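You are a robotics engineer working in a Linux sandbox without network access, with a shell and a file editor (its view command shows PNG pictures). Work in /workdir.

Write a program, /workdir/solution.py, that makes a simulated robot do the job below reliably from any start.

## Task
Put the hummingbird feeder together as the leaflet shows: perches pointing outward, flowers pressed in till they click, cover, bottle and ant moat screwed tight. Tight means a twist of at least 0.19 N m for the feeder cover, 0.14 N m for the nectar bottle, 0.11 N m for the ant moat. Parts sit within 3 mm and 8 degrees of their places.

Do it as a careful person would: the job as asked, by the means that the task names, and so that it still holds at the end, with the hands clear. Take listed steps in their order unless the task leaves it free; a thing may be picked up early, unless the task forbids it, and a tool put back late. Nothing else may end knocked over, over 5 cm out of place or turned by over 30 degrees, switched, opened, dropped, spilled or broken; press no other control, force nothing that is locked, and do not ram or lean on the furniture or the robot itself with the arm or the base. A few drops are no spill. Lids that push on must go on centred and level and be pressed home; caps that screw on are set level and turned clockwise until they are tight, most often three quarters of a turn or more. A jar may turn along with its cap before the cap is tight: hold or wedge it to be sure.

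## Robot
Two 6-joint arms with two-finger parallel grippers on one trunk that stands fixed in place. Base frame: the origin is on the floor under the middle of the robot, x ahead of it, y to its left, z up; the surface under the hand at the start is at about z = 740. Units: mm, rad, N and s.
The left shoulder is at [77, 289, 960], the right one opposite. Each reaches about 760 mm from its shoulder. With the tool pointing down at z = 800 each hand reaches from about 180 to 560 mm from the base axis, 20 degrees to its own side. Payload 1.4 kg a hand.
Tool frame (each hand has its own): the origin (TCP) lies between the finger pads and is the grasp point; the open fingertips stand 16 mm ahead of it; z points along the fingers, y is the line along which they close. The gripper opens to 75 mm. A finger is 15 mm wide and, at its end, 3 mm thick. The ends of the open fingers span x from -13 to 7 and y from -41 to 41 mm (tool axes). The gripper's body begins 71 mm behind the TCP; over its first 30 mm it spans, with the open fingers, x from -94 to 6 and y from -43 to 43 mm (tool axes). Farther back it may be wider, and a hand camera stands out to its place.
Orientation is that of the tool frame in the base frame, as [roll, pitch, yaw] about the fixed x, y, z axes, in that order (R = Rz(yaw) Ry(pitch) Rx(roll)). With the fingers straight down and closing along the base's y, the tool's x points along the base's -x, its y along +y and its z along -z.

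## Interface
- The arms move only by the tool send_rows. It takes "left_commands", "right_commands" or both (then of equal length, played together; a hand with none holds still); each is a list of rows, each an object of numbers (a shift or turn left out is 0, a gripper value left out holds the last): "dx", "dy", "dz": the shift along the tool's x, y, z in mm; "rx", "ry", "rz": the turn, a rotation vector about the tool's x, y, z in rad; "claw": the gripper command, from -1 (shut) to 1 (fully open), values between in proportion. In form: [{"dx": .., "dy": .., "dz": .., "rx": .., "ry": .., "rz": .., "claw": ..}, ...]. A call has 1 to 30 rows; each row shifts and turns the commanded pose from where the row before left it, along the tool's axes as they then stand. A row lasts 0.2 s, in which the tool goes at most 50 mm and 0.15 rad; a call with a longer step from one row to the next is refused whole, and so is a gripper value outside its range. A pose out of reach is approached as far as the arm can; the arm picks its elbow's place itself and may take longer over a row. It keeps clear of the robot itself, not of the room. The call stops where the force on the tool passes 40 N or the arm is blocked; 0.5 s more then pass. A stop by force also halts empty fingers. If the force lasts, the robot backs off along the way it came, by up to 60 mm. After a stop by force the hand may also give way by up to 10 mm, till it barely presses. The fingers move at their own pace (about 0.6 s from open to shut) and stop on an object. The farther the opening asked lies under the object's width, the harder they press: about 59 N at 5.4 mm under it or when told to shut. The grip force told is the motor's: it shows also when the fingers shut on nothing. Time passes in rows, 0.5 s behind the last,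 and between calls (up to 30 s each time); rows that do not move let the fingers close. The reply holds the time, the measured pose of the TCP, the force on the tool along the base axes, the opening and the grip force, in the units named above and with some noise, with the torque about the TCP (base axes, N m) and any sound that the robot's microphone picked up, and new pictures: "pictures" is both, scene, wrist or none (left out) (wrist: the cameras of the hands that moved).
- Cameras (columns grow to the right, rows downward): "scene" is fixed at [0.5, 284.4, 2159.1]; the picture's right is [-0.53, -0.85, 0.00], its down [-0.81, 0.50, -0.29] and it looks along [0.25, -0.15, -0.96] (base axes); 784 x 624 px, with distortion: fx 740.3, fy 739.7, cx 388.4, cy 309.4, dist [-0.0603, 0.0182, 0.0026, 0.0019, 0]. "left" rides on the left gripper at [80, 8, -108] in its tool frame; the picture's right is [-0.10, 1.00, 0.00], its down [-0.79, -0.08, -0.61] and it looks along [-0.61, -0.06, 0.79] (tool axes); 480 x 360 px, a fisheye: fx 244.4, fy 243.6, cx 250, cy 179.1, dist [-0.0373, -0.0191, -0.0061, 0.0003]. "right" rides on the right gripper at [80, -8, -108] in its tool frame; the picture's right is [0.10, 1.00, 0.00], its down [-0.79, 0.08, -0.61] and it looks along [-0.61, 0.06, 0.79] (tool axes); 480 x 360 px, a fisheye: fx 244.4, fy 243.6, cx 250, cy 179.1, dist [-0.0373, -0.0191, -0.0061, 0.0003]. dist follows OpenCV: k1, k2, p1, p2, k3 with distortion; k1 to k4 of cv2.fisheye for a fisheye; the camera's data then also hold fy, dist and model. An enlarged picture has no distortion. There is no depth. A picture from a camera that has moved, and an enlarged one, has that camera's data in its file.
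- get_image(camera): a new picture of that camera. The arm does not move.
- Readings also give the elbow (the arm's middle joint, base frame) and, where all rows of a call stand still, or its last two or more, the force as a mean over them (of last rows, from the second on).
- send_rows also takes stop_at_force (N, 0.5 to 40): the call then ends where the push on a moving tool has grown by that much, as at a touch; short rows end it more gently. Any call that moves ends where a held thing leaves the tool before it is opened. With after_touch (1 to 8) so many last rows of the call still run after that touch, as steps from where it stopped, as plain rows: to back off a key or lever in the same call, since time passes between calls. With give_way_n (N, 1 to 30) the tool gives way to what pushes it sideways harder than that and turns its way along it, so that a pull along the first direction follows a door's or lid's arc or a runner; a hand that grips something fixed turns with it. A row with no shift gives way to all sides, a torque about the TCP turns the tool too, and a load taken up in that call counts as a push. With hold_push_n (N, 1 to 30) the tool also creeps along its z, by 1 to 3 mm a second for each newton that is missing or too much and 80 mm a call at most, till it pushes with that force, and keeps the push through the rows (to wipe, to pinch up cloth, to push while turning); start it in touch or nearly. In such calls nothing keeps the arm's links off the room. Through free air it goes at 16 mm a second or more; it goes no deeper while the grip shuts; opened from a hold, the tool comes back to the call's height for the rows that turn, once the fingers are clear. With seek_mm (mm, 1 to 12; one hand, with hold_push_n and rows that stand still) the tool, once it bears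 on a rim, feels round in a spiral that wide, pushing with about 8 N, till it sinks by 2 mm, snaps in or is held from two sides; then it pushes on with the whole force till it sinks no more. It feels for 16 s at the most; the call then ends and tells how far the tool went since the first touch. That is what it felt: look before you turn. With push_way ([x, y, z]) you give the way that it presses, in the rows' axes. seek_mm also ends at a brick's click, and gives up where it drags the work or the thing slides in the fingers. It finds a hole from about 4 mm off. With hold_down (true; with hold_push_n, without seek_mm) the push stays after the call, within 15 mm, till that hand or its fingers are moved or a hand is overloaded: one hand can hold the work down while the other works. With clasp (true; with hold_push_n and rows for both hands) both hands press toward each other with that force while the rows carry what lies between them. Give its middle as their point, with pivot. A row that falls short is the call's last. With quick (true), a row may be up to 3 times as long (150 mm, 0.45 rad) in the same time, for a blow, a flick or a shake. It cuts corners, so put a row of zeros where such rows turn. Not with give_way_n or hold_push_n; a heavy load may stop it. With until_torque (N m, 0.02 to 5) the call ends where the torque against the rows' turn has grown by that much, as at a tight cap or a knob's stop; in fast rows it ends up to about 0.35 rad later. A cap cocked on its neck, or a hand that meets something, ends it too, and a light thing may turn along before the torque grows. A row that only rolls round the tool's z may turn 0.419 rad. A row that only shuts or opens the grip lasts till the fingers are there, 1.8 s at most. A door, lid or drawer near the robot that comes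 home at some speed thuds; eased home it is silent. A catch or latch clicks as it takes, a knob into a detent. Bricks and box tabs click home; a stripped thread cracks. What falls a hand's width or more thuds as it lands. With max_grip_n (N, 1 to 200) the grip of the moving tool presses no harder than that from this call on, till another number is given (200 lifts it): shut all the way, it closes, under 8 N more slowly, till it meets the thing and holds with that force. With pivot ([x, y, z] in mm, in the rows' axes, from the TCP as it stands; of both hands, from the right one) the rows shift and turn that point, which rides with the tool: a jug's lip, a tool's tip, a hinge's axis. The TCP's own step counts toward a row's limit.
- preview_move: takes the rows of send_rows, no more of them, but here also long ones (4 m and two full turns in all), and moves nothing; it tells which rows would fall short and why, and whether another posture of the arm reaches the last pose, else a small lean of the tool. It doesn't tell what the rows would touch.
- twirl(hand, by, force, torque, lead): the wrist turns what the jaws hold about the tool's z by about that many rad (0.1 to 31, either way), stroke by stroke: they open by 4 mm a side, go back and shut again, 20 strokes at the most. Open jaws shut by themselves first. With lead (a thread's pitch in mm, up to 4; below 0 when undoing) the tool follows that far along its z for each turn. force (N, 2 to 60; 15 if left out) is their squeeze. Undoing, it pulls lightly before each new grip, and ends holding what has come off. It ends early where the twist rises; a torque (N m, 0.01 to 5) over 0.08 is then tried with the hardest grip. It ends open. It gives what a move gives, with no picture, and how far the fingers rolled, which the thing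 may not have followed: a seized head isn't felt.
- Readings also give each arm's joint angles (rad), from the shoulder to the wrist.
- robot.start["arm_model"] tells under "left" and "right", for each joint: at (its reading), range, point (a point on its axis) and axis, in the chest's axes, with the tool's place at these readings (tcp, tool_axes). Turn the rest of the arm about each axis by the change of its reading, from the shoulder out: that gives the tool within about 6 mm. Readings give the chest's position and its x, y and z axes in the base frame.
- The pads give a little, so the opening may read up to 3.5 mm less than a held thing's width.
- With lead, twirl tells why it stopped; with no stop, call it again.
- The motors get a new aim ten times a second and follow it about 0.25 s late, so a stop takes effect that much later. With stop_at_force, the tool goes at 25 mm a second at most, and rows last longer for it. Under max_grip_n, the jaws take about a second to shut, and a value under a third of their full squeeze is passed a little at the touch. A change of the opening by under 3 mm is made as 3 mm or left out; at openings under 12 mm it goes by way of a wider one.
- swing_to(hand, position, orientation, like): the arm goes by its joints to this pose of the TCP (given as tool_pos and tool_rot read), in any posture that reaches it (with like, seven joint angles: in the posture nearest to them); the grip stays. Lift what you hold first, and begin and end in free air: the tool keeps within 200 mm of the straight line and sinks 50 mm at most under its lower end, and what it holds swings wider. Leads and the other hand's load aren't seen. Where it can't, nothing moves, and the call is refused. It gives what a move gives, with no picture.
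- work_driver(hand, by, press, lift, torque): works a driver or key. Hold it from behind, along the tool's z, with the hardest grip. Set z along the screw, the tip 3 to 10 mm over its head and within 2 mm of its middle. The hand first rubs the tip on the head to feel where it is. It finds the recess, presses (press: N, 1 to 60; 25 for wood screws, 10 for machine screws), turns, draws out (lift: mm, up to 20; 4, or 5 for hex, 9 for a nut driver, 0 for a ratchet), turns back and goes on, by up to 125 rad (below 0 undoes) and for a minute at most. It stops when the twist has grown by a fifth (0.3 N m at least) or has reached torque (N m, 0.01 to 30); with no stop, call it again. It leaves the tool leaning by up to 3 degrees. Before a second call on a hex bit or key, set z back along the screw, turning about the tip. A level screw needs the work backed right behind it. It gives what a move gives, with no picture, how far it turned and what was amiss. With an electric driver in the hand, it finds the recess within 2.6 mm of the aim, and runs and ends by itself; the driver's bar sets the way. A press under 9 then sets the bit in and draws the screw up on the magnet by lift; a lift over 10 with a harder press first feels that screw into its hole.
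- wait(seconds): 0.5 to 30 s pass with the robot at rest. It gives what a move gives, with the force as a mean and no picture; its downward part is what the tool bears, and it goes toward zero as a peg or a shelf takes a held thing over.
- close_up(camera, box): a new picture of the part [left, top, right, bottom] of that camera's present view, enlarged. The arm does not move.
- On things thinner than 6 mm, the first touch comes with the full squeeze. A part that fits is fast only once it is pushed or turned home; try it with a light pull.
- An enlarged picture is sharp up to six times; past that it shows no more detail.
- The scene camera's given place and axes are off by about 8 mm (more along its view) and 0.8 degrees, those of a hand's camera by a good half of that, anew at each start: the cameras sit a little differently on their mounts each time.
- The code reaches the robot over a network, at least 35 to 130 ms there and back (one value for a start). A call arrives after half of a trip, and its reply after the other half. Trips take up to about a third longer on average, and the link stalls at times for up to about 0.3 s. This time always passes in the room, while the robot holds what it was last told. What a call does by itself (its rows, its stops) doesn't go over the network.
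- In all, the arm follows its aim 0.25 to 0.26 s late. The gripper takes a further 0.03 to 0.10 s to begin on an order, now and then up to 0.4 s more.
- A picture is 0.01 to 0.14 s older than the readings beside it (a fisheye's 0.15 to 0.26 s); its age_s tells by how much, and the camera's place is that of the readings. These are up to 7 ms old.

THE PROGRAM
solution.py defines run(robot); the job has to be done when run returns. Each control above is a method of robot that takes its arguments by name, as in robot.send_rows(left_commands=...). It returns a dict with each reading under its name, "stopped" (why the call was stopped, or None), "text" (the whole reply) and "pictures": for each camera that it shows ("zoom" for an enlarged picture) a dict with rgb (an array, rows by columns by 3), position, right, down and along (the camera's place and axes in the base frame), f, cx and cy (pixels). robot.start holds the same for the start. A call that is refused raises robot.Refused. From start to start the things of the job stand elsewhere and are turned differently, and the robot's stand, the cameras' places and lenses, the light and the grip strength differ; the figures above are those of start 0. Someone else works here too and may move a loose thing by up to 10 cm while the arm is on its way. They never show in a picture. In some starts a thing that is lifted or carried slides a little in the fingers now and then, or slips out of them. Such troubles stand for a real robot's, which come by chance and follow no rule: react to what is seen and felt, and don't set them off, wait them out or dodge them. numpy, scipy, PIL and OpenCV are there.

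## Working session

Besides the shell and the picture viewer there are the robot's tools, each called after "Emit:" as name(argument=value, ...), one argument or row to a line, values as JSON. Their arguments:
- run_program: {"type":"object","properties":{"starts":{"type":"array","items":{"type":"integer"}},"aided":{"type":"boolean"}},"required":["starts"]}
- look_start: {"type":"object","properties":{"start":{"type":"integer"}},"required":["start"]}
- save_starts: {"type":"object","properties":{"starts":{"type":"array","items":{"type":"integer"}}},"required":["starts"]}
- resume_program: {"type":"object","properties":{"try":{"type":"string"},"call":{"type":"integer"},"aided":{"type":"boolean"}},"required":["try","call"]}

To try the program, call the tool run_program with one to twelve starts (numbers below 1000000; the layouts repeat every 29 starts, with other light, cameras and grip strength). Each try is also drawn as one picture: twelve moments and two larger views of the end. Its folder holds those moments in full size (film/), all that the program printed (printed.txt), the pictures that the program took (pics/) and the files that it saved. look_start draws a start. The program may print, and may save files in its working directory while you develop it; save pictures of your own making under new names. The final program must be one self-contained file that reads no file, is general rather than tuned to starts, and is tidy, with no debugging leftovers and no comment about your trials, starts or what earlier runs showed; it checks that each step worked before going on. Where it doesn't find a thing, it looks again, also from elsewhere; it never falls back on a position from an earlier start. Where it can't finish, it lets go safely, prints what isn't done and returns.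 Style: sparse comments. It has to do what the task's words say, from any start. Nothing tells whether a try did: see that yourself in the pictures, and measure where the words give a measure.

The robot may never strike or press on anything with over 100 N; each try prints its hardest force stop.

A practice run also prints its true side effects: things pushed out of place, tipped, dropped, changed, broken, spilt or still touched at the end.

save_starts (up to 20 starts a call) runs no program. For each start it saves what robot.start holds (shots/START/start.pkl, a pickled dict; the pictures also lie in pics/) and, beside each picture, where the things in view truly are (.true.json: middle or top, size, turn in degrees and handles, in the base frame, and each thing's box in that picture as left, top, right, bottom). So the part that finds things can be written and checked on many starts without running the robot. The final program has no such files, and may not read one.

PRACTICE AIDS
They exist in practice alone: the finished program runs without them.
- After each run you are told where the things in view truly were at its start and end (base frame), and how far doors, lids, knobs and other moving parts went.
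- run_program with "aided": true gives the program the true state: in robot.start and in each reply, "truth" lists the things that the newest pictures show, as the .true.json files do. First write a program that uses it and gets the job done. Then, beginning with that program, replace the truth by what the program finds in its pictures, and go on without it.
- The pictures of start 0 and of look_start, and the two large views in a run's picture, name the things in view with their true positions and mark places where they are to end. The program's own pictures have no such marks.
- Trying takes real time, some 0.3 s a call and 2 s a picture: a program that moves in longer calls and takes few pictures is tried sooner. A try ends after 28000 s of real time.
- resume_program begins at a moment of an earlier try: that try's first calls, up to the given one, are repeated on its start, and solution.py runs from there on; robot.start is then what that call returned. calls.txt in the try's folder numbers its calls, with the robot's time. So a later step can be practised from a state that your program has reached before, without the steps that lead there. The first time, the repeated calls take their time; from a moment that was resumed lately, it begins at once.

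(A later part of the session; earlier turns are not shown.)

```bash
cd /workdir/dev; wc -l src/*.py; cat src/a_geometry.py src/b_shapes.py
```

```text
  145 src/a_geometry.py
  132 src/b_shapes.py
  243 src/c_vision.py
  119 src/d_estimate.py
   92 src/e_arm.py
  303 src/f_room.py
  169 src/g_plan.py
 1203 total
"""Assembles the hummingbird feeder: cover, perches, flowers, bottle, ant moat.

Lengths are in mm and angles in degrees; poses are 4 x 4 matrices.
"""
import functools
import itertools

import cv2
import numpy as np
from scipy.ndimage import map_coordinates
from scipy.spatial import ConvexHull, cKDTree
from scipy.spatial.transform import Rotation

TABLE = 740.0
SIDE = {'left': 1.0, 'right': -1.0}
X, Y, Z = range(3)
FIFTHS = np.arange(5) * 72.0


class Setback(Exception):
    """A step went wrong, but may be tried again."""


class Unfinished(Exception):
    """The job cannot go on."""


# ---------------------------------------------------------------- geometry

def norm(v):
    return np.linalg.norm(v, axis=-1)


def unit(v):
    return v / np.maximum(norm(v), 1e-9)[..., None]


def frame(rotation=np.eye(3), place=(0, 0, 0)):
    pose = np.eye(4)
    pose[:3, :3], pose[:3, 3] = rotation, place
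    return pose


def shift(x=0.0, y=0.0, z=0.0):
    return frame(place=(x, y, z))


def turn(axis, angle):
    angle = np.radians(angle)
    pose = np.tile(np.eye(4), np.shape(angle) + (1, 1))
    a, b = (axis + 1) % 3, (axis + 2) % 3
    pose[..., a, a] = pose[..., b, b] = np.cos(angle)
    pose[..., b, a] = np.sin(angle)
    pose[..., a, b] = -np.sin(angle)
    return pose


def inverse(pose):
    return np.linalg.inv(pose)


def moved(pose, points):
    return np.asarray(points, float) @ pose[:3, :3].T + pose[:3, 3]


def twist(step):
    return frame(cv2.Rodrigues(np.radians(np.array(step[3:], float)))[0], step[:3])


def untwist(pose):
    return np.r_[pose[:3, 3], np.degrees(Rotation.from_matrix(pose[:3, :3]).as_rotvec())]


def gap(a, b):
    """Distance and angle between two poses."""
    step = untwist(inverse(a) @ b)
    return norm(step[:3]), norm(step[3:])


def adjoint(pose):
    rotation = pose[:3, :3]
    lever = np.radians(np.cross(pose[:3, 3], rotation.T).T)
    return np.block([[rotation, lever], [np.zeros((3, 3)), rotation]])


def tilt(pose):
    return np.degrees(np.arccos(np.clip(pose[..., 2, 2], -1, 1)))


def levelled(pose):
    """The pose with its z axis set upright by the least turn."""
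    axis = unit(np.cross(pose[:3, 2], (0, 0, 1.0)))
    return frame(twist(np.r_[0, 0, 0, axis * tilt(pose)])[:3, :3] @ pose[:3, :3], pose[:3, 3])


def pointing_down(place, yaw=0.0, lean=0.0, roll=0.0):
    """Tool pose with the fingers down, leaning by lean towards the heading yaw."""
    return shift(*place) @ turn(Z, yaw) @ turn(Y, 180 - lean) @ turn(Z, roll)


# -------------------------------------------------------------- kinematics

JOINTS = ((Z, (0, 0, 0)), (Y, (20, 0, 0)), (Y, (0, 0, 264)),
          (Y, (-60, 0, 245)), (X, (0, 0, 74)), (Z, (0, 0, 35.3)))
FLANGE = shift(44, 0, 131)
LOWEST = np.array([-148.0, -88, 17, -88, -88, -118])
HIGHEST = np.array([148.0, 118, 175, 88, 88, 118])
MASSES = ((1, 1.2, (0, 0, 132)), (2, 1.0, (-50, 0, 125)), (3, 0.45, (0, 0, 60)),
          (4, 0.4, (0, 0, 20)), (5, 0.75, (5, 0, 40)))


def links(angles):
    """Frames of the six joints and the tool, in the shoulder's frame."""
    pose, frames = np.eye(4), []
    for (axis, offset), angle in zip(JOINTS, np.moveaxis(angles, -1, 0)):
        pose = pose @ shift(*offset) @ turn(axis, angle)
        frames.append(pose)
    return frames + [pose @ FLANGE]


def joint_angles(pose):
    """Angles that reach tool poses in the shoulder's frame, and the stretch to spare."""
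    wrist = pose[..., :3, 3] - 44 * pose[..., :3, 0] - 166.3 * pose[..., :3, 2]
    swing = np.degrees(np.arctan2(wrist[..., 1], wrist[..., 0]))
    hand = turn(Z, -swing) @ pose
    pitch = np.arctan2(hand[..., 0, 2], hand[..., 2, 2]) % (2 * np.pi)
    out = norm(wrist[..., :2]) - 20 - 74 * np.sin(pitch)
    up = wrist[..., 2] - 74 * np.cos(pitch)
    upper, fore = 264.0, np.hypot(60, 245)
    bend = np.arccos(np.clip((out ** 2 + up ** 2 - upper ** 2 - fore ** 2) / (2 * upper * fore), -1, 1))
    lift = np.arctan2(out, up) - np.arctan2(fore * np.sin(bend), upper + fore * np.cos(bend))
    elbow = bend + np.arctan2(60, 245)
    rest = np.degrees([lift, elbow, pitch - lift - elbow, -np.arcsin(np.clip(hand[..., 1, 2], -1, 1)),
                       np.arctan2(hand[..., 1, 0], hand[..., 1, 1])])
    return np.stack([swing, *rest], -1), upper + fore - np.hypot(out, up)


def weight_torques(angles):
    frames, torques = links(angles), np.zeros(6)
    for link, mass, middle in MASSES:
        place = moved(frames[link], middle)
        for j in range(link + 1):
            axis, lever = frames[j][:3, JOINTS[j][0]], place - frames[j][:3, 3]
            torques[j] += (axis[1] * lever[0] - axis[0] * lever[1]) * mass * 0.00981
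    return torques
# ------------------------------------------------------------------ shapes

def lathe(profile, sides=32, centre=(0, 0)):
    angle = np.arange(sides) * 2 * np.pi / sides
    ring = np.c_[np.cos(angle), np.sin(angle)] * 2 / (1 + np.cos(np.pi / sides))
    return np.vstack([np.c_[centre + radius * ring, np.full(sides, z)] for radius, z in profile])


def box(xs, ys, zs):
    return np.array(list(itertools.product(xs, ys, zs)), float)


def rod(start, end, radius, sides=12):
    along = np.subtract(end, start)
    axes = np.linalg.svd(along[None])[2][::-1].T
    axes[:, 2] = unit(along)
    return moved(frame(axes, start), lathe([(radius, 0), (radius, norm(along))], sides))


def fivefold(points):
    return [moved(turn(Z, angle), points) for angle in FIFTHS]


class Convex:
    def __init__(self, corners, colour=None):
        self.corners, self.colour = corners, colour
        self.low, self.high = corners.min(0), corners.max(0)
        self.centre, self.radius = (self.low + self.high) / 2, norm(self.high - self.low) / 2
        hull = ConvexHull(corners)
        self.faces, self.planes = corners[hull.simplices], np.unique(hull.equations.round(4), axis=0)

    def entry(self, eye, rays):
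        """How many of their lengths the rays run before they enter."""
        slope = rays @ self.planes[:, :3].T
        run = -(self.planes[:, :3] @ eye + self.planes[:, 3]) / np.where(slope == 0, 1e-12, slope)
        near, far = np.where(slope < 0, run, -np.inf).max(1), np.where(slope < 0, np.inf, run).min(1)
        return np.where((0 < near) & (near < far), near, np.inf)

    def distance(self, points, limit):
        near = points[((points > self.low - limit) & (points < self.high + limit)).all(1)]
        return (near @ self.planes[:, :3].T + self.planes[:, 3]).max(1).min(initial=limit)

    def surface(self, spacing):
        points = [self.corners]
        for face in self.faces:
            count = int(norm(face - np.roll(face, 1, 0)).max() / spacing * 1.5) + 1
            a, b = np.nonzero(np.tri(count + 1))
            points.append(np.c_[count - a, a - b, b] @ face / count)
        points = np.vstack(points)
        return points[np.unique((points / spacing).round(), axis=0, return_index=True)[1]]


class Shape:
    """Convex pieces, with the dark holes and red rings drawn on them."""

    def __init__(self, name, colour, pieces, holes=(), rings=(), pale=(), folds=1, spacing=3.0):
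        self.name, self.colour, self.holes, self.rings = name, colour, list(holes), rings
        self.symmetries = turn(Z, np.arange(folds) * 360 / folds)
        self.pieces = [Convex(p, colour) for p in pieces] + [Convex(p, 'pale') for p in pale]
        self.corners = np.vstack([piece.corners for piece in self.pieces])
        self.centre = (self.corners.min(0) + self.corners.max(0)) / 2
        self.radius = norm(self.corners - self.centre).max()
        self.hull = self.corners[ConvexHull(self.corners).vertices]
        self.spacing = spacing

    def surface(self):
        return np.vstack([piece.surface(self.spacing) for piece in self.pieces])

    def nearest(self, pose, other):
        """Of the poses that look just like pose, the one most like other."""
        alike = pose @ self.symmetries
        return alike[(alike[:, :3, :3] * other[:3, :3]).sum((1, 2)).argmax()]

    def resting(self, pose, place, floor=TABLE):
        """The shape, turned as pose, with its middle over place and its foot on the floor."""
        corners = self.corners @ pose[:3, :3].T
        middle = pose[:2, :3] @ self.centre
        return frame(pose[:3, :3], (*(place[:2] - middle), floor - corners[:, 2].min()))


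LUG_RADIUS, LUG_TOP = 74.3, 15.25
PORT_RADIUS, COVER_FACE, SOCKET_TOP = 43.5, 11.9, 29.2
PEG, STEM = 11.5, 8.2
MOAT_RING = [(7.75 * np.cos(a), 0, 56 + 7.75 * np.sin(a)) for a in np.arange(13) * np.pi / 6]

BASIN = Shape('basin', 'red',
              [lathe([(58.55, 0), (58.55, 27.4)], 48)] + fivefold(box((54, 87), (-9.75, 9.75), (0, LUG_TOP))),
              fivefold(box((LUG_RADIUS - 4.1, LUG_RADIUS + 4.1), (-5.06, 5.06), [LUG_TOP])), folds=5, spacing=4)
COVER = Shape('cover', 'red',
              [lathe([(64.2, 0), (64.2, 9.9), (62.2, COVER_FACE)], 48), lathe([(16.9, COVER_FACE), (16.9, SOCKET_TOP)])],
              fivefold(lathe([(4.1, COVER_FACE)], 16, (PORT_RADIUS, 0))) + [lathe([(13.3, SOCKET_TOP)], 24)],
              folds=5, spacing=4)
PERCH = Shape('perch', 'green',
              [box((-6.5, 11.55), (-7.5, 7.5), (0, 13.05)), box((-3.5, 3.5), (-4.5, 4.5), (-PEG, 0)),
               rod((11.55, 0, 7.6), (35.25, 0, 7.6), 2.63), rod((35.25, -17.05, 7.6), (35.25, 17.05, 7.6), 2.63)], spacing=2)
FLOWER = Shape('flower', 'yellow',
               [lathe([(6.82, 0), (6.82, 11.3), (5.55, 12.6)], 20), lathe([(3, -STEM), (3.6, 0.6 - STEM), (3.6, 0)], 16)]
               + fivefold(lathe([(6.3, 0), (6.3, 2.4)], 20, (7.68, 0))), [lathe([(1.55, 12.6)], 12)], folds=5, spacing=2)
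BOTTLE = Shape('bottle', 'red', [lathe([(2.55, 162.6), (2.55, 173.3)], 12), lathe([(12, 158.6), (11.5, 162.6)], 20)],
               rings=[(27.75, 67.2), (27.75, 95.4), (27.75, 123.4)], folds=72, spacing=5,
               pale=[lathe([(13, 0), (13, 23.8)]), lathe([(13, 23.8), (23.9, 30.7), (27, 38.6), (27.7, 48.3), (27.7, 145.5),
                                                          (24, 154.4), (16.9, 158.4), (10, 159)])])
MOAT = Shape('moat', 'red',
             [lathe([(13.8, 0), (13.8, 12)]), lathe([(20.8, 12), (22.1, 14.7), (22.1, 34.8)]), rod((0, 0, 34.8), (0, 0, 48.3), 2.2)]
             + [rod(a, b, 1.72, 6) for a, b in zip(MOAT_RING, MOAT_RING[1:])], folds=2)
BOARD = Shape('board', 'wood', [box((-134, 134), (-64.4, 64.4), (1, 19.3))], folds=2, spacing=5)
BLOCK = Shape('block', 'wood', [box((-49.3, 49.3), (-44.3, 44.3), (2, 29.5))], [lathe([(13.4, 29.5)], 24)], folds=2, spacing=5)

# Sections through a finger: z, front x, back x, outer y, inner y.
FINGER = ((16, 4.9, -6.8, 2.5, 0), (15, 5.9, -7.8, 2.7, 0), (-10, 5.4, -27.7, 7.5, 0.5), (-28, 6.3, -45.7, 14.2, 2.1),
          (-42, 6.1, -68, 20.5, 2), (-50, 7, -92, 24, 0), (-64, 7, -92, 24, 0))
MOUNT = {'left': frame(cv2.Rodrigues(np.array([-0.4955, -0.5472, 1.6019]))[0], (79.8, 8, -108.1)),
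         'right': frame(cv2.Rodrigues(np.array([-0.5334, -0.4834, 1.4164]))[0], (79.8, -8, -108.8))}


def fingers(opening, spans=((0, 3), (2, 4), (3, 5), (4, 7)), fullness=0.5):
    return [np.array([(x, side * (opening / 2 + y), z) for z, front, back, outer, inner in FINGER[first:last]
                      for x, y in ((front, inner), (back, inner), (front, outer),
                                   (front - 3 + fullness * (back - front), outer))])
            for side in (1, -1) for first, last in spans]


def gripper(opening):
    return gripper_shape(round(opening))


@functools.cache
def gripper_shape(opening):
    body = [box((-97, 12), (-46, 46), (-100, -59)), lathe([(38, -175), (38, -100)], 10, (-44, 0)),
            box((68, 100), (-22, 22), (-132, -101)), box((0, 75), (-14, 14), (-140, -108))]
    return Shape('gripper', 'black', fingers(opening) + body, spacing=20)
```

```bash
cd /workdir/dev; cat src/c_vision.py src/d_estimate.py
```

```text
# ------------------------------------------------------------------ vision

def white_balance(rgb):
    pixels = rgb.reshape(-1, 3)[::7].astype(np.float32)
    top = pixels.max(1)
    grey = pixels[(top > 60) & (top < 250) & (pixels.min(1) > 0.72 * top)]
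    return 1 / np.median(grey / grey.mean(1, keepdims=True), 0) if len(grey) > 200 else np.ones(3, np.float32)


def given_pose(data):
    return frame(np.array([data['right'], data['down'], data['along']]).T, data['position'])


class Lens:
    def __init__(self, data):
        self.focal = np.array([data['f'], data.get('fy', data['f'])], float)
        self.middle = np.array([data['cx'], data['cy']], float)
        self.size = np.array(data['rgb'].shape[1::-1])
        self.bend, self.fisheye = data.get('dist'), data.get('model') == 'fisheye'

    def pixels(self, points):
        flat = points[..., :2] / np.maximum(points[..., 2:], 1e-3)
        if self.fisheye:
            angle = np.arctan(norm(flat))[..., None]
            flat = unit(flat) * angle * np.polyval([*self.bend[::-1], 1], angle ** 2)
        elif self.bend is not None:
            square = (flat ** 2).sum(-1, keepdims=True)
            flat = flat * (1 + self.bend[0] * square + self.bend[1] * square ** 2)
        return flat * self.focal + self.middle

    def ray(self, pixel):
        flat = wanted = (np.asarray(pixel) - self.middle) / self.focal
        for _ in range(30):
            seen = (self.pixels(np.r_[flat, 1]) - self.middle) / self.focal
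            flat = flat + (wanted - seen) * (1 + self.fisheye * min(flat @ flat, 1.5))
        return unit(np.r_[flat, 1])

    def shows(self, pixels, border=3):
        return ((pixels >= border) & (pixels < self.size - border)).all(-1)


class Picture(Lens):
    def __init__(self, data, camera, balance):
        super().__init__(data)
        self.camera, self.maps = camera, {}
        self.rgb = cv2.GaussianBlur(data['rgb'].astype(np.float32) * balance, (0, 0), 0.8)

    def colour(self, name):
        """How strong a colour is in each pixel, and which pixels have it."""
        if name not in self.maps:
            r, g, b = cv2.split(self.rgb)
            value = np.maximum(np.maximum(r, g), b) + 12
            if name == 'red':
                strength = r - np.maximum(g, b)
                has = (strength > 0.2 * value) & (g - b < 0.3 * strength)
            elif name == 'green':
                strength = g - np.maximum(r, b)
                has = strength > 0.13 * value
            elif name == 'yellow':
                strength = np.maximum(g - 1.5 * b, 0)
                has = (g - b > 0.38 * value) & (r > 0.9 * g) & (g > 0.55 * r)
            elif name == 'wood':
                strength = r - b
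                has = (strength > 0.16 * value) & (g > 0.7 * r) & (g < 0.99 * r) & (value > 70)
                has &= self.colour('yellow')[1] == 0
            elif name == 'ring':
                patch = np.ones((9, 9), np.uint8)
                ground = cv2.morphologyEx(self.rgb, cv2.MORPH_CLOSE, patch)
                pale = (ground.min(2) > 70) & (ground[..., 0] < 1.14 * ground[..., 1:].min(2))
                strength = cv2.morphologyEx((r - g) / value, cv2.MORPH_TOPHAT, patch)
                strength *= cv2.erode(pale.astype(np.uint8), patch[2:, 2:])
                has = strength > 0.05
            elif name == 'black':
                strength = -self.rgb.mean(2)
                has = (value < 95) & (value - 12 - self.rgb.min(2) < 25)
            else:
                strength, has = value, value > 80
            self.maps[name] = strength, has.astype(np.float32)
        return self.maps[name]

    def paint(self, pieces, pose, canvas=None, scale=1.0, corner=(0, 0)):
        canvas = np.zeros(self.size[::-1], np.uint8) if canvas is None else canvas
        for piece in pieces:
            points = moved(pose, piece.corners)
            if points[:, 2].min() > 5:
                pixels = (self.pixels(points) * scale - corner) * 8
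                cv2.fillConvexPoly(canvas, cv2.convexHull(pixels.astype(np.int32)), 1, shift=3)
        return canvas

    def edges(self, kind, pixels, normals, reach):
        """Offsets along the normals to the nearest edges of a kind, and which were found."""
        step = max(0.5, reach / 20)
        count, pad = int(reach / step) + 1, int(round(max(2.5, 2 * step) / step))
        offsets = np.arange(-count - pad, count + pad + 1) * step
        lines = (pixels[:, None] + offsets[:, None] * normals[:, None]).astype(np.float32)
        strength, has = (cv2.remap(image, lines, None, cv2.INTER_LINEAR, borderMode=cv2.BORDER_REPLICATE)
                         for image in self.colour(kind))
        near = max(1, int(1 / step))

        def at(values, offset):
            return values[:, pad + offset:pad + offset + 2 * count + 1]

        inner, outer = at(strength, -pad), at(strength, pad)
        fall = at(strength, -near) - at(strength, near)
        if kind == 'ring':
            response = at(strength, 0) / 0.1 * at(has, 0)
        elif kind == 'hole':
            response = -fall / (0.25 * outer) * (inner < 0.82 * outer)
        elif kind == 'pale':
            response = abs(fall) / 12
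        elif kind == 'black':
            response = fall / 25 * (outer < 1.35 * inner) * at(has, -pad)
        else:
            response = fall / (0.2 * abs(inner) + 4) * (outer < 0.55 * inner) * at(has, -pad)
        offsets = offsets[pad:-pad]
        peak = np.clip((response * np.exp(-(offsets / reach) ** 2)).argmax(1), 1, 2 * count - 1)
        rows = np.arange(len(peak))
        before, top, after = ((response if kind in ('ring', 'pale') else abs(fall))[rows, peak + i] for i in (-1, 0, 1))
        between = np.clip((before - after) / np.minimum(2 * (before - 2 * top + after), -1e-6), -1, 1)
        return offsets[peak] + between * step, response[rows, peak] > 0.45


def rim(corners, pose, picture, spacing):
    """Points along the outline of a convex body, and its outward normals in the picture."""
    pixels = picture.pixels(moved(pose, corners))
    first = cv2.convexHull(pixels.astype(np.float32), returnPoints=False)[:, 0]
    last = np.roll(first, -1)
    sides = pixels[last] - pixels[first]
    ends = np.cumsum(norm(sides))
    count = int(np.clip(ends[-1] / spacing, 10, 400))
    along = (np.arange(count) + 0.5) * ends[-1] / count
    side = np.minimum(np.searchsorted(ends, along), len(ends) - 1)
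    short = ((ends[side] - along) / (norm(sides)[side] + 1e-9))[:, None]
    return corners[first[side]] * short + corners[last[side]] * (1 - short), unit(sides[side, ::-1] * (1, -1))


def outline(shape, pose, picture, others):
    """The shape's visible edges, by kind, as points on it and normals in the picture."""
    eye = inverse(pose)[:3, 3]
    spacing = max(3.0, shape.radius * picture.focal[0] / pose[2, 3] / 28)
    found = [(piece.colour, piece, *rim(piece.corners, pose, picture, spacing)) for piece in shape.pieces]
    found += [('hole', None, *rim(hole, pose, picture, spacing * 0.6)) for hole in shape.holes if eye[2] > hole[0, 2]]
    for radius, height in shape.rings:
        circle = lathe([(radius + 0.3, height)], 90)
        along = np.diff(picture.pixels(moved(pose, np.vstack([circle, circle[:1]]))), axis=0)
        facing = (unit(circle[:, :2]) * unit(eye - circle)[:, :2]).sum(1) > 0.15
        found.append(('ring', None, circle[facing], unit(along[facing, ::-1] * (1, -1))))
    kinds = np.concatenate([[kind] * len(points) for kind, _, points, _ in found])
    owners = np.concatenate([[id(piece)] * len(points) for _, piece, points, _ in found])
    points, normals = (np.vstack([row[i] for row in found]) for i in (2, 3))
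    seen, border = moved(pose, points), owners != id(None)
    beside = np.c_[normals * seen[:, 2:] / picture.focal[0], np.zeros(len(seen))]
    keep = picture.shows(picture.pixels(seen), 4) & (seen[:, 2] > 20)
    for piece in shape.pieces:
        rows = np.flatnonzero(keep & (owners != id(piece)))
        for offset in (1, 4):
            run = piece.entry(eye, (seen[rows] + offset * border[rows, None] * beside[rows]) @ pose[:3, :3])
            same = border[rows] & (kinds[rows] == piece.colour)
            keep[rows[run < np.where(same, np.inf, 0.97)]] = False
    for other, place in others:
        for piece in other.pieces:
            centre = moved(place, piece.centre)
            rows = np.flatnonzero(keep & (norm(np.cross(unit(seen), centre)) < piece.radius + 5))
            for offset in (-4, 4) if len(rows) else ():
                run = piece.entry(inverse(place)[:3, 3], (seen[rows] + offset * beside[rows]) @ place[:3, :3])
                keep[rows[run < np.where(kinds[rows] == piece.colour, np.inf, 0.98)]] = False
    return kinds[keep], points[keep], normals[keep]


class Match:
    """A shape's pose in a camera's frame, drawn on to the edges of a picture."""

    def __init__(self, shape, picture, pose, spread, others=(), reach=20.0):
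        self.pose, self.score, self.merit = pose, 0.0, -np.inf
        start, prior = pose, np.zeros((7, 7))
        prior[:6, :6], prior[6, 6] = np.linalg.inv(spread), 6.0
        swell = 0.0
        for reach in [*(reach * 0.65 ** np.arange(int(np.log(max(reach / 3, 1)) / 0.43) + 1)), 3.0, 3.0]:
            if moved(self.pose, shape.centre)[2] < 30:
                return
            kinds, points, normals = outline(shape, self.pose, picture, others)
            if len(points) < 12:
                return
            goals = picture.pixels(moved(self.pose, points))
            found = np.zeros(len(points), bool)
            for kind in set(kinds):
                rows = kinds == kind
                offsets, found[rows] = picture.edges(kind, goals[rows], normals[rows], reach)
                goals[rows] += offsets[:, None] * normals[rows]
            trust = found * np.where(kinds == 'pale', 0.3, 1.0) / (reach / 3) ** 2
            swells = np.select([kinds == 'hole', kinds == 'ring'], [-1.0, 0.0], 1.0)
            for _ in range(3):
                seen = moved(self.pose, points)
                misses = ((picture.pixels(seen) - goals) * normals).sum(1) + swell * swells
                slope = np.c_[normals, -(normals * seen[:, :2]).sum(1) / seen[:, 2]] * picture.focal[0] / seen[:, 2:]
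                slope = slope @ self.pose[:3, :3]
                slope = np.c_[slope, np.radians(np.cross(points, slope)), swells]
                weights = trust / (1 + (misses / (reach / 4)) ** 2)
                info, pull = slope.T @ (slope * weights[:, None]), slope.T @ (weights * misses)
                step = -np.linalg.solve(info + prior, pull + prior @ np.r_[untwist(inverse(start) @ self.pose), swell])
                self.pose, swell = self.pose @ twist(step[:6]), swell + step[6]
        # The quadratic cost that the picture alone sets about the pose, with the swell taken out.
        pull = pull + info @ step + prior[6] * swell
        link = info[:6, 6] / (info[6, 6] + prior[6, 6])
        self.info, self.pull = info[:6, :6] - np.outer(link, info[6, :6]), pull[:6] - link * pull[6]
        hits = found * np.clip(1.6 - abs(misses) / 1.3, 0, 1)
        weights = np.where(kinds == 'pale', 0.4, 1.0)
        self.score, self.merit = np.average(hits, weights=weights), (hits - 0.55) @ weights


def search(shape, picture, poses, spread, others, tries=8):
    """Matches for the poses whose silhouettes, shifted freely, cover the picture best."""
    middle = moved(poses[0], shape.centre)
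    size = shape.radius * picture.focal[0] / middle[2]
    scale = min(1.0, (60 if shape.rings else 26) / size)
    hidden = np.zeros(picture.size[::-1], np.uint8)
    for other, place in others:
        if other.colour in (shape.colour, 'black'):
            picture.paint(other.pieces, place, hidden)
    worth = 2 * picture.colour(shape.colour)[1] - 1
    if shape.rings:
        worth = cv2.GaussianBlur(np.minimum(picture.colour('ring')[0], 0.2) - 0.01, (0, 0), 1 / scale)
    worth = cv2.resize(worth * (1 - hidden), None, fx=scale, fy=scale, interpolation=cv2.INTER_AREA)
    half = int(size * scale * 1.35) + 2
    worth, ranked = np.pad(worth.astype(np.float32), half), []
    for pose in poses:
        centre = moved(pose, shape.centre)
        corner = picture.pixels(centre) * scale - half
        stamp = np.zeros((2 * half + 1,) * 2, np.float32)
        picture.paint([p for p in shape.pieces if p.colour != 'pale'], pose, stamp, scale, corner)
        for radius, height in shape.rings:
            circle = lathe([(radius, height)], 120)
            circle = circle[(circle[:, :2] * (inverse(pose)[:3, 3] - circle)[:, :2]).sum(1) > 0]
            pixels = np.clip(picture.pixels(moved(pose, circle)) * scale - corner, 0, 2 * half).round().astype(int)
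            stamp[pixels[:, 1], pixels[:, 0]] = 1
        _, cover, _, where = cv2.minMaxLoc(cv2.matchTemplate(worth, stamp, cv2.TM_CCORR))
        ray = np.r_[((np.array(where) + 0.5) / scale - 0.5 - picture.middle) / picture.focal, 1]
        ranked.append((-cover, len(ranked), shift(*(unit(ray) * norm(centre) - centre)) @ pose))
    chosen = []
    for _, _, pose in sorted(ranked):
        if len(chosen) < tries and all(gap(pose, other)[1] > 11 for other in chosen):
            chosen.append(pose)
    return [Match(shape, picture, pose, spread, others, max(8.0, size / 7)) for pose in chosen]
# -------------------------------------------------------------- estimation

def variance(*spreads):
    return np.diag(np.square(spreads, dtype=float))


class Estimate:
    """One Kalman filter over the errors of both arms and the poses of all things."""

    def __init__(self):
        self.nodes, self.cov = [], np.zeros((0, 0))

    def enrol(self, node, spread):
        self.nodes.append(node)
        self.cov = np.pad(self.cov, (0, len(spread)))
        node.slot = slice(len(self.cov) - len(spread), len(self.cov))
        self.loosen(node, spread)

    def loosen(self, node, spread, keep=1.0):
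        self.cov[node.slot] *= keep
        self.cov[:, node.slot] *= keep
        self.cov[node.slot, node.slot] += spread

    def expect(self, base, node):
        """Pose of a node in a base's frame, how it depends on the state, and its covariance."""
        pose = node.pose()
        slope = adjoint(inverse(pose)) @ (node.slope() - base.slope())
        return inverse(base.pose()) @ pose, slope, slope @ self.cov @ slope.T

    def update(self, slope, info, evidence):
        reach = self.cov @ slope.T
        gain = reach @ np.linalg.inv(np.eye(6) + info @ slope @ reach)
        self.cov -= gain @ info @ reach.T
        self.cov = (self.cov + self.cov.T) / 2
        step = gain @ evidence
        for node in self.nodes:
            node.correct(step[node.slot])

    def weigh(self, camera, thing, match):
        """What a match says beyond the expected pose, and how surprising that is."""
        expected, slope, spread = self.expect(camera, thing)
        sight = (0.003 if thing.shape.radius > 50 else 0.006) * inverse(match.pose)[:3, 3]
        floor = variance(0.1, 0.1, 0.1, 0.15, 0.15, 0.15)
        floor[:3, :3] += np.outer(sight, sight)
        soften = np.linalg.inv(np.eye(6) + match.info @ floor)
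        info = soften @ match.info
        evidence = soften @ (match.info @ untwist(inverse(expected) @ match.pose) - match.pull)
        surprise = evidence @ np.linalg.solve(info + info @ spread @ info + 1e-4 * np.eye(6), evidence)
        return (slope, info, evidence), surprise


class Node:
    """A frame that hangs on a parent, or on the room."""

    def __init__(self, estimate, parent, local, spread):
        self.estimate, self.parent, self.local = estimate, parent, local
        estimate.enrol(self, spread)

    def pose(self):
        return self.parent.pose() @ self.local if self.parent else self.local

    def slope(self):
        slope = self.parent.slope() if self.parent else np.zeros((6, len(self.estimate.cov)))
        slope[:, self.slot] += adjoint(self.pose()) @ self.freedom()
        return slope

    def freedom(self):
        return np.eye(6)

    def correct(self, step):
        self.local = self.local @ twist(step)

    def hang(self, parent, pose, spread):
        self.parent, self.local = parent, inverse(parent.pose()) @ pose if parent else pose
        self.estimate.loosen(self, spread, keep=0.0)


class Joints(Node):
    """The arm's chain, with an offset and a sag under gravity at each joint."""

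    def __init__(self, estimate, parent):
        super().__init__(estimate, parent, np.eye(4), variance(1, 1, 1, 2.5, 2.5, 2.5, 0, 0.03, 0.15, 0.2, 0.25, 0.1))
        self.errors = np.array([0, 0, 0, 0, 0, 0, 0, 0.04, 0.08, 0.45, 0.14, 0.0])
        self.read = np.zeros(6)

    def error(self, read):
        return self.errors[:6] + self.errors[6:] * weight_torques(read)

    def note(self, read):
        self.read, self.torques = read, weight_torques(read)
        self.correct(0)

    def correct(self, step):
        self.errors += step
        self.frames = links(self.read + self.errors[:6] + self.errors[6:] * self.torques)
        self.local = self.frames[-1]

    def freedom(self):
        back = inverse(self.local)
        axes = np.array([adjoint(back @ link)[:, 3 + axis] for link, (axis, _) in zip(self.frames, JOINTS)]).T
        return np.c_[axes, axes * self.torques]


class Camera(Node):
    def __init__(self, estimate, name, data, parent, local, spread):
        super().__init__(estimate, parent, local, spread)
        self.name, self.lens, self.balance, self.arm = name, Lens(data), white_balance(data['rgb']), None


class Thing(Node):
    def __init__(self, estimate, shape):
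        super().__init__(estimate, None, np.eye(4), np.eye(6))
        self.shape, self.known, self.fitted, self.sights = shape, False, False, []

    def middle(self):
        return moved(self.pose(), self.shape.centre)

    def corners(self):
        return moved(self.pose(), self.shape.corners)
```

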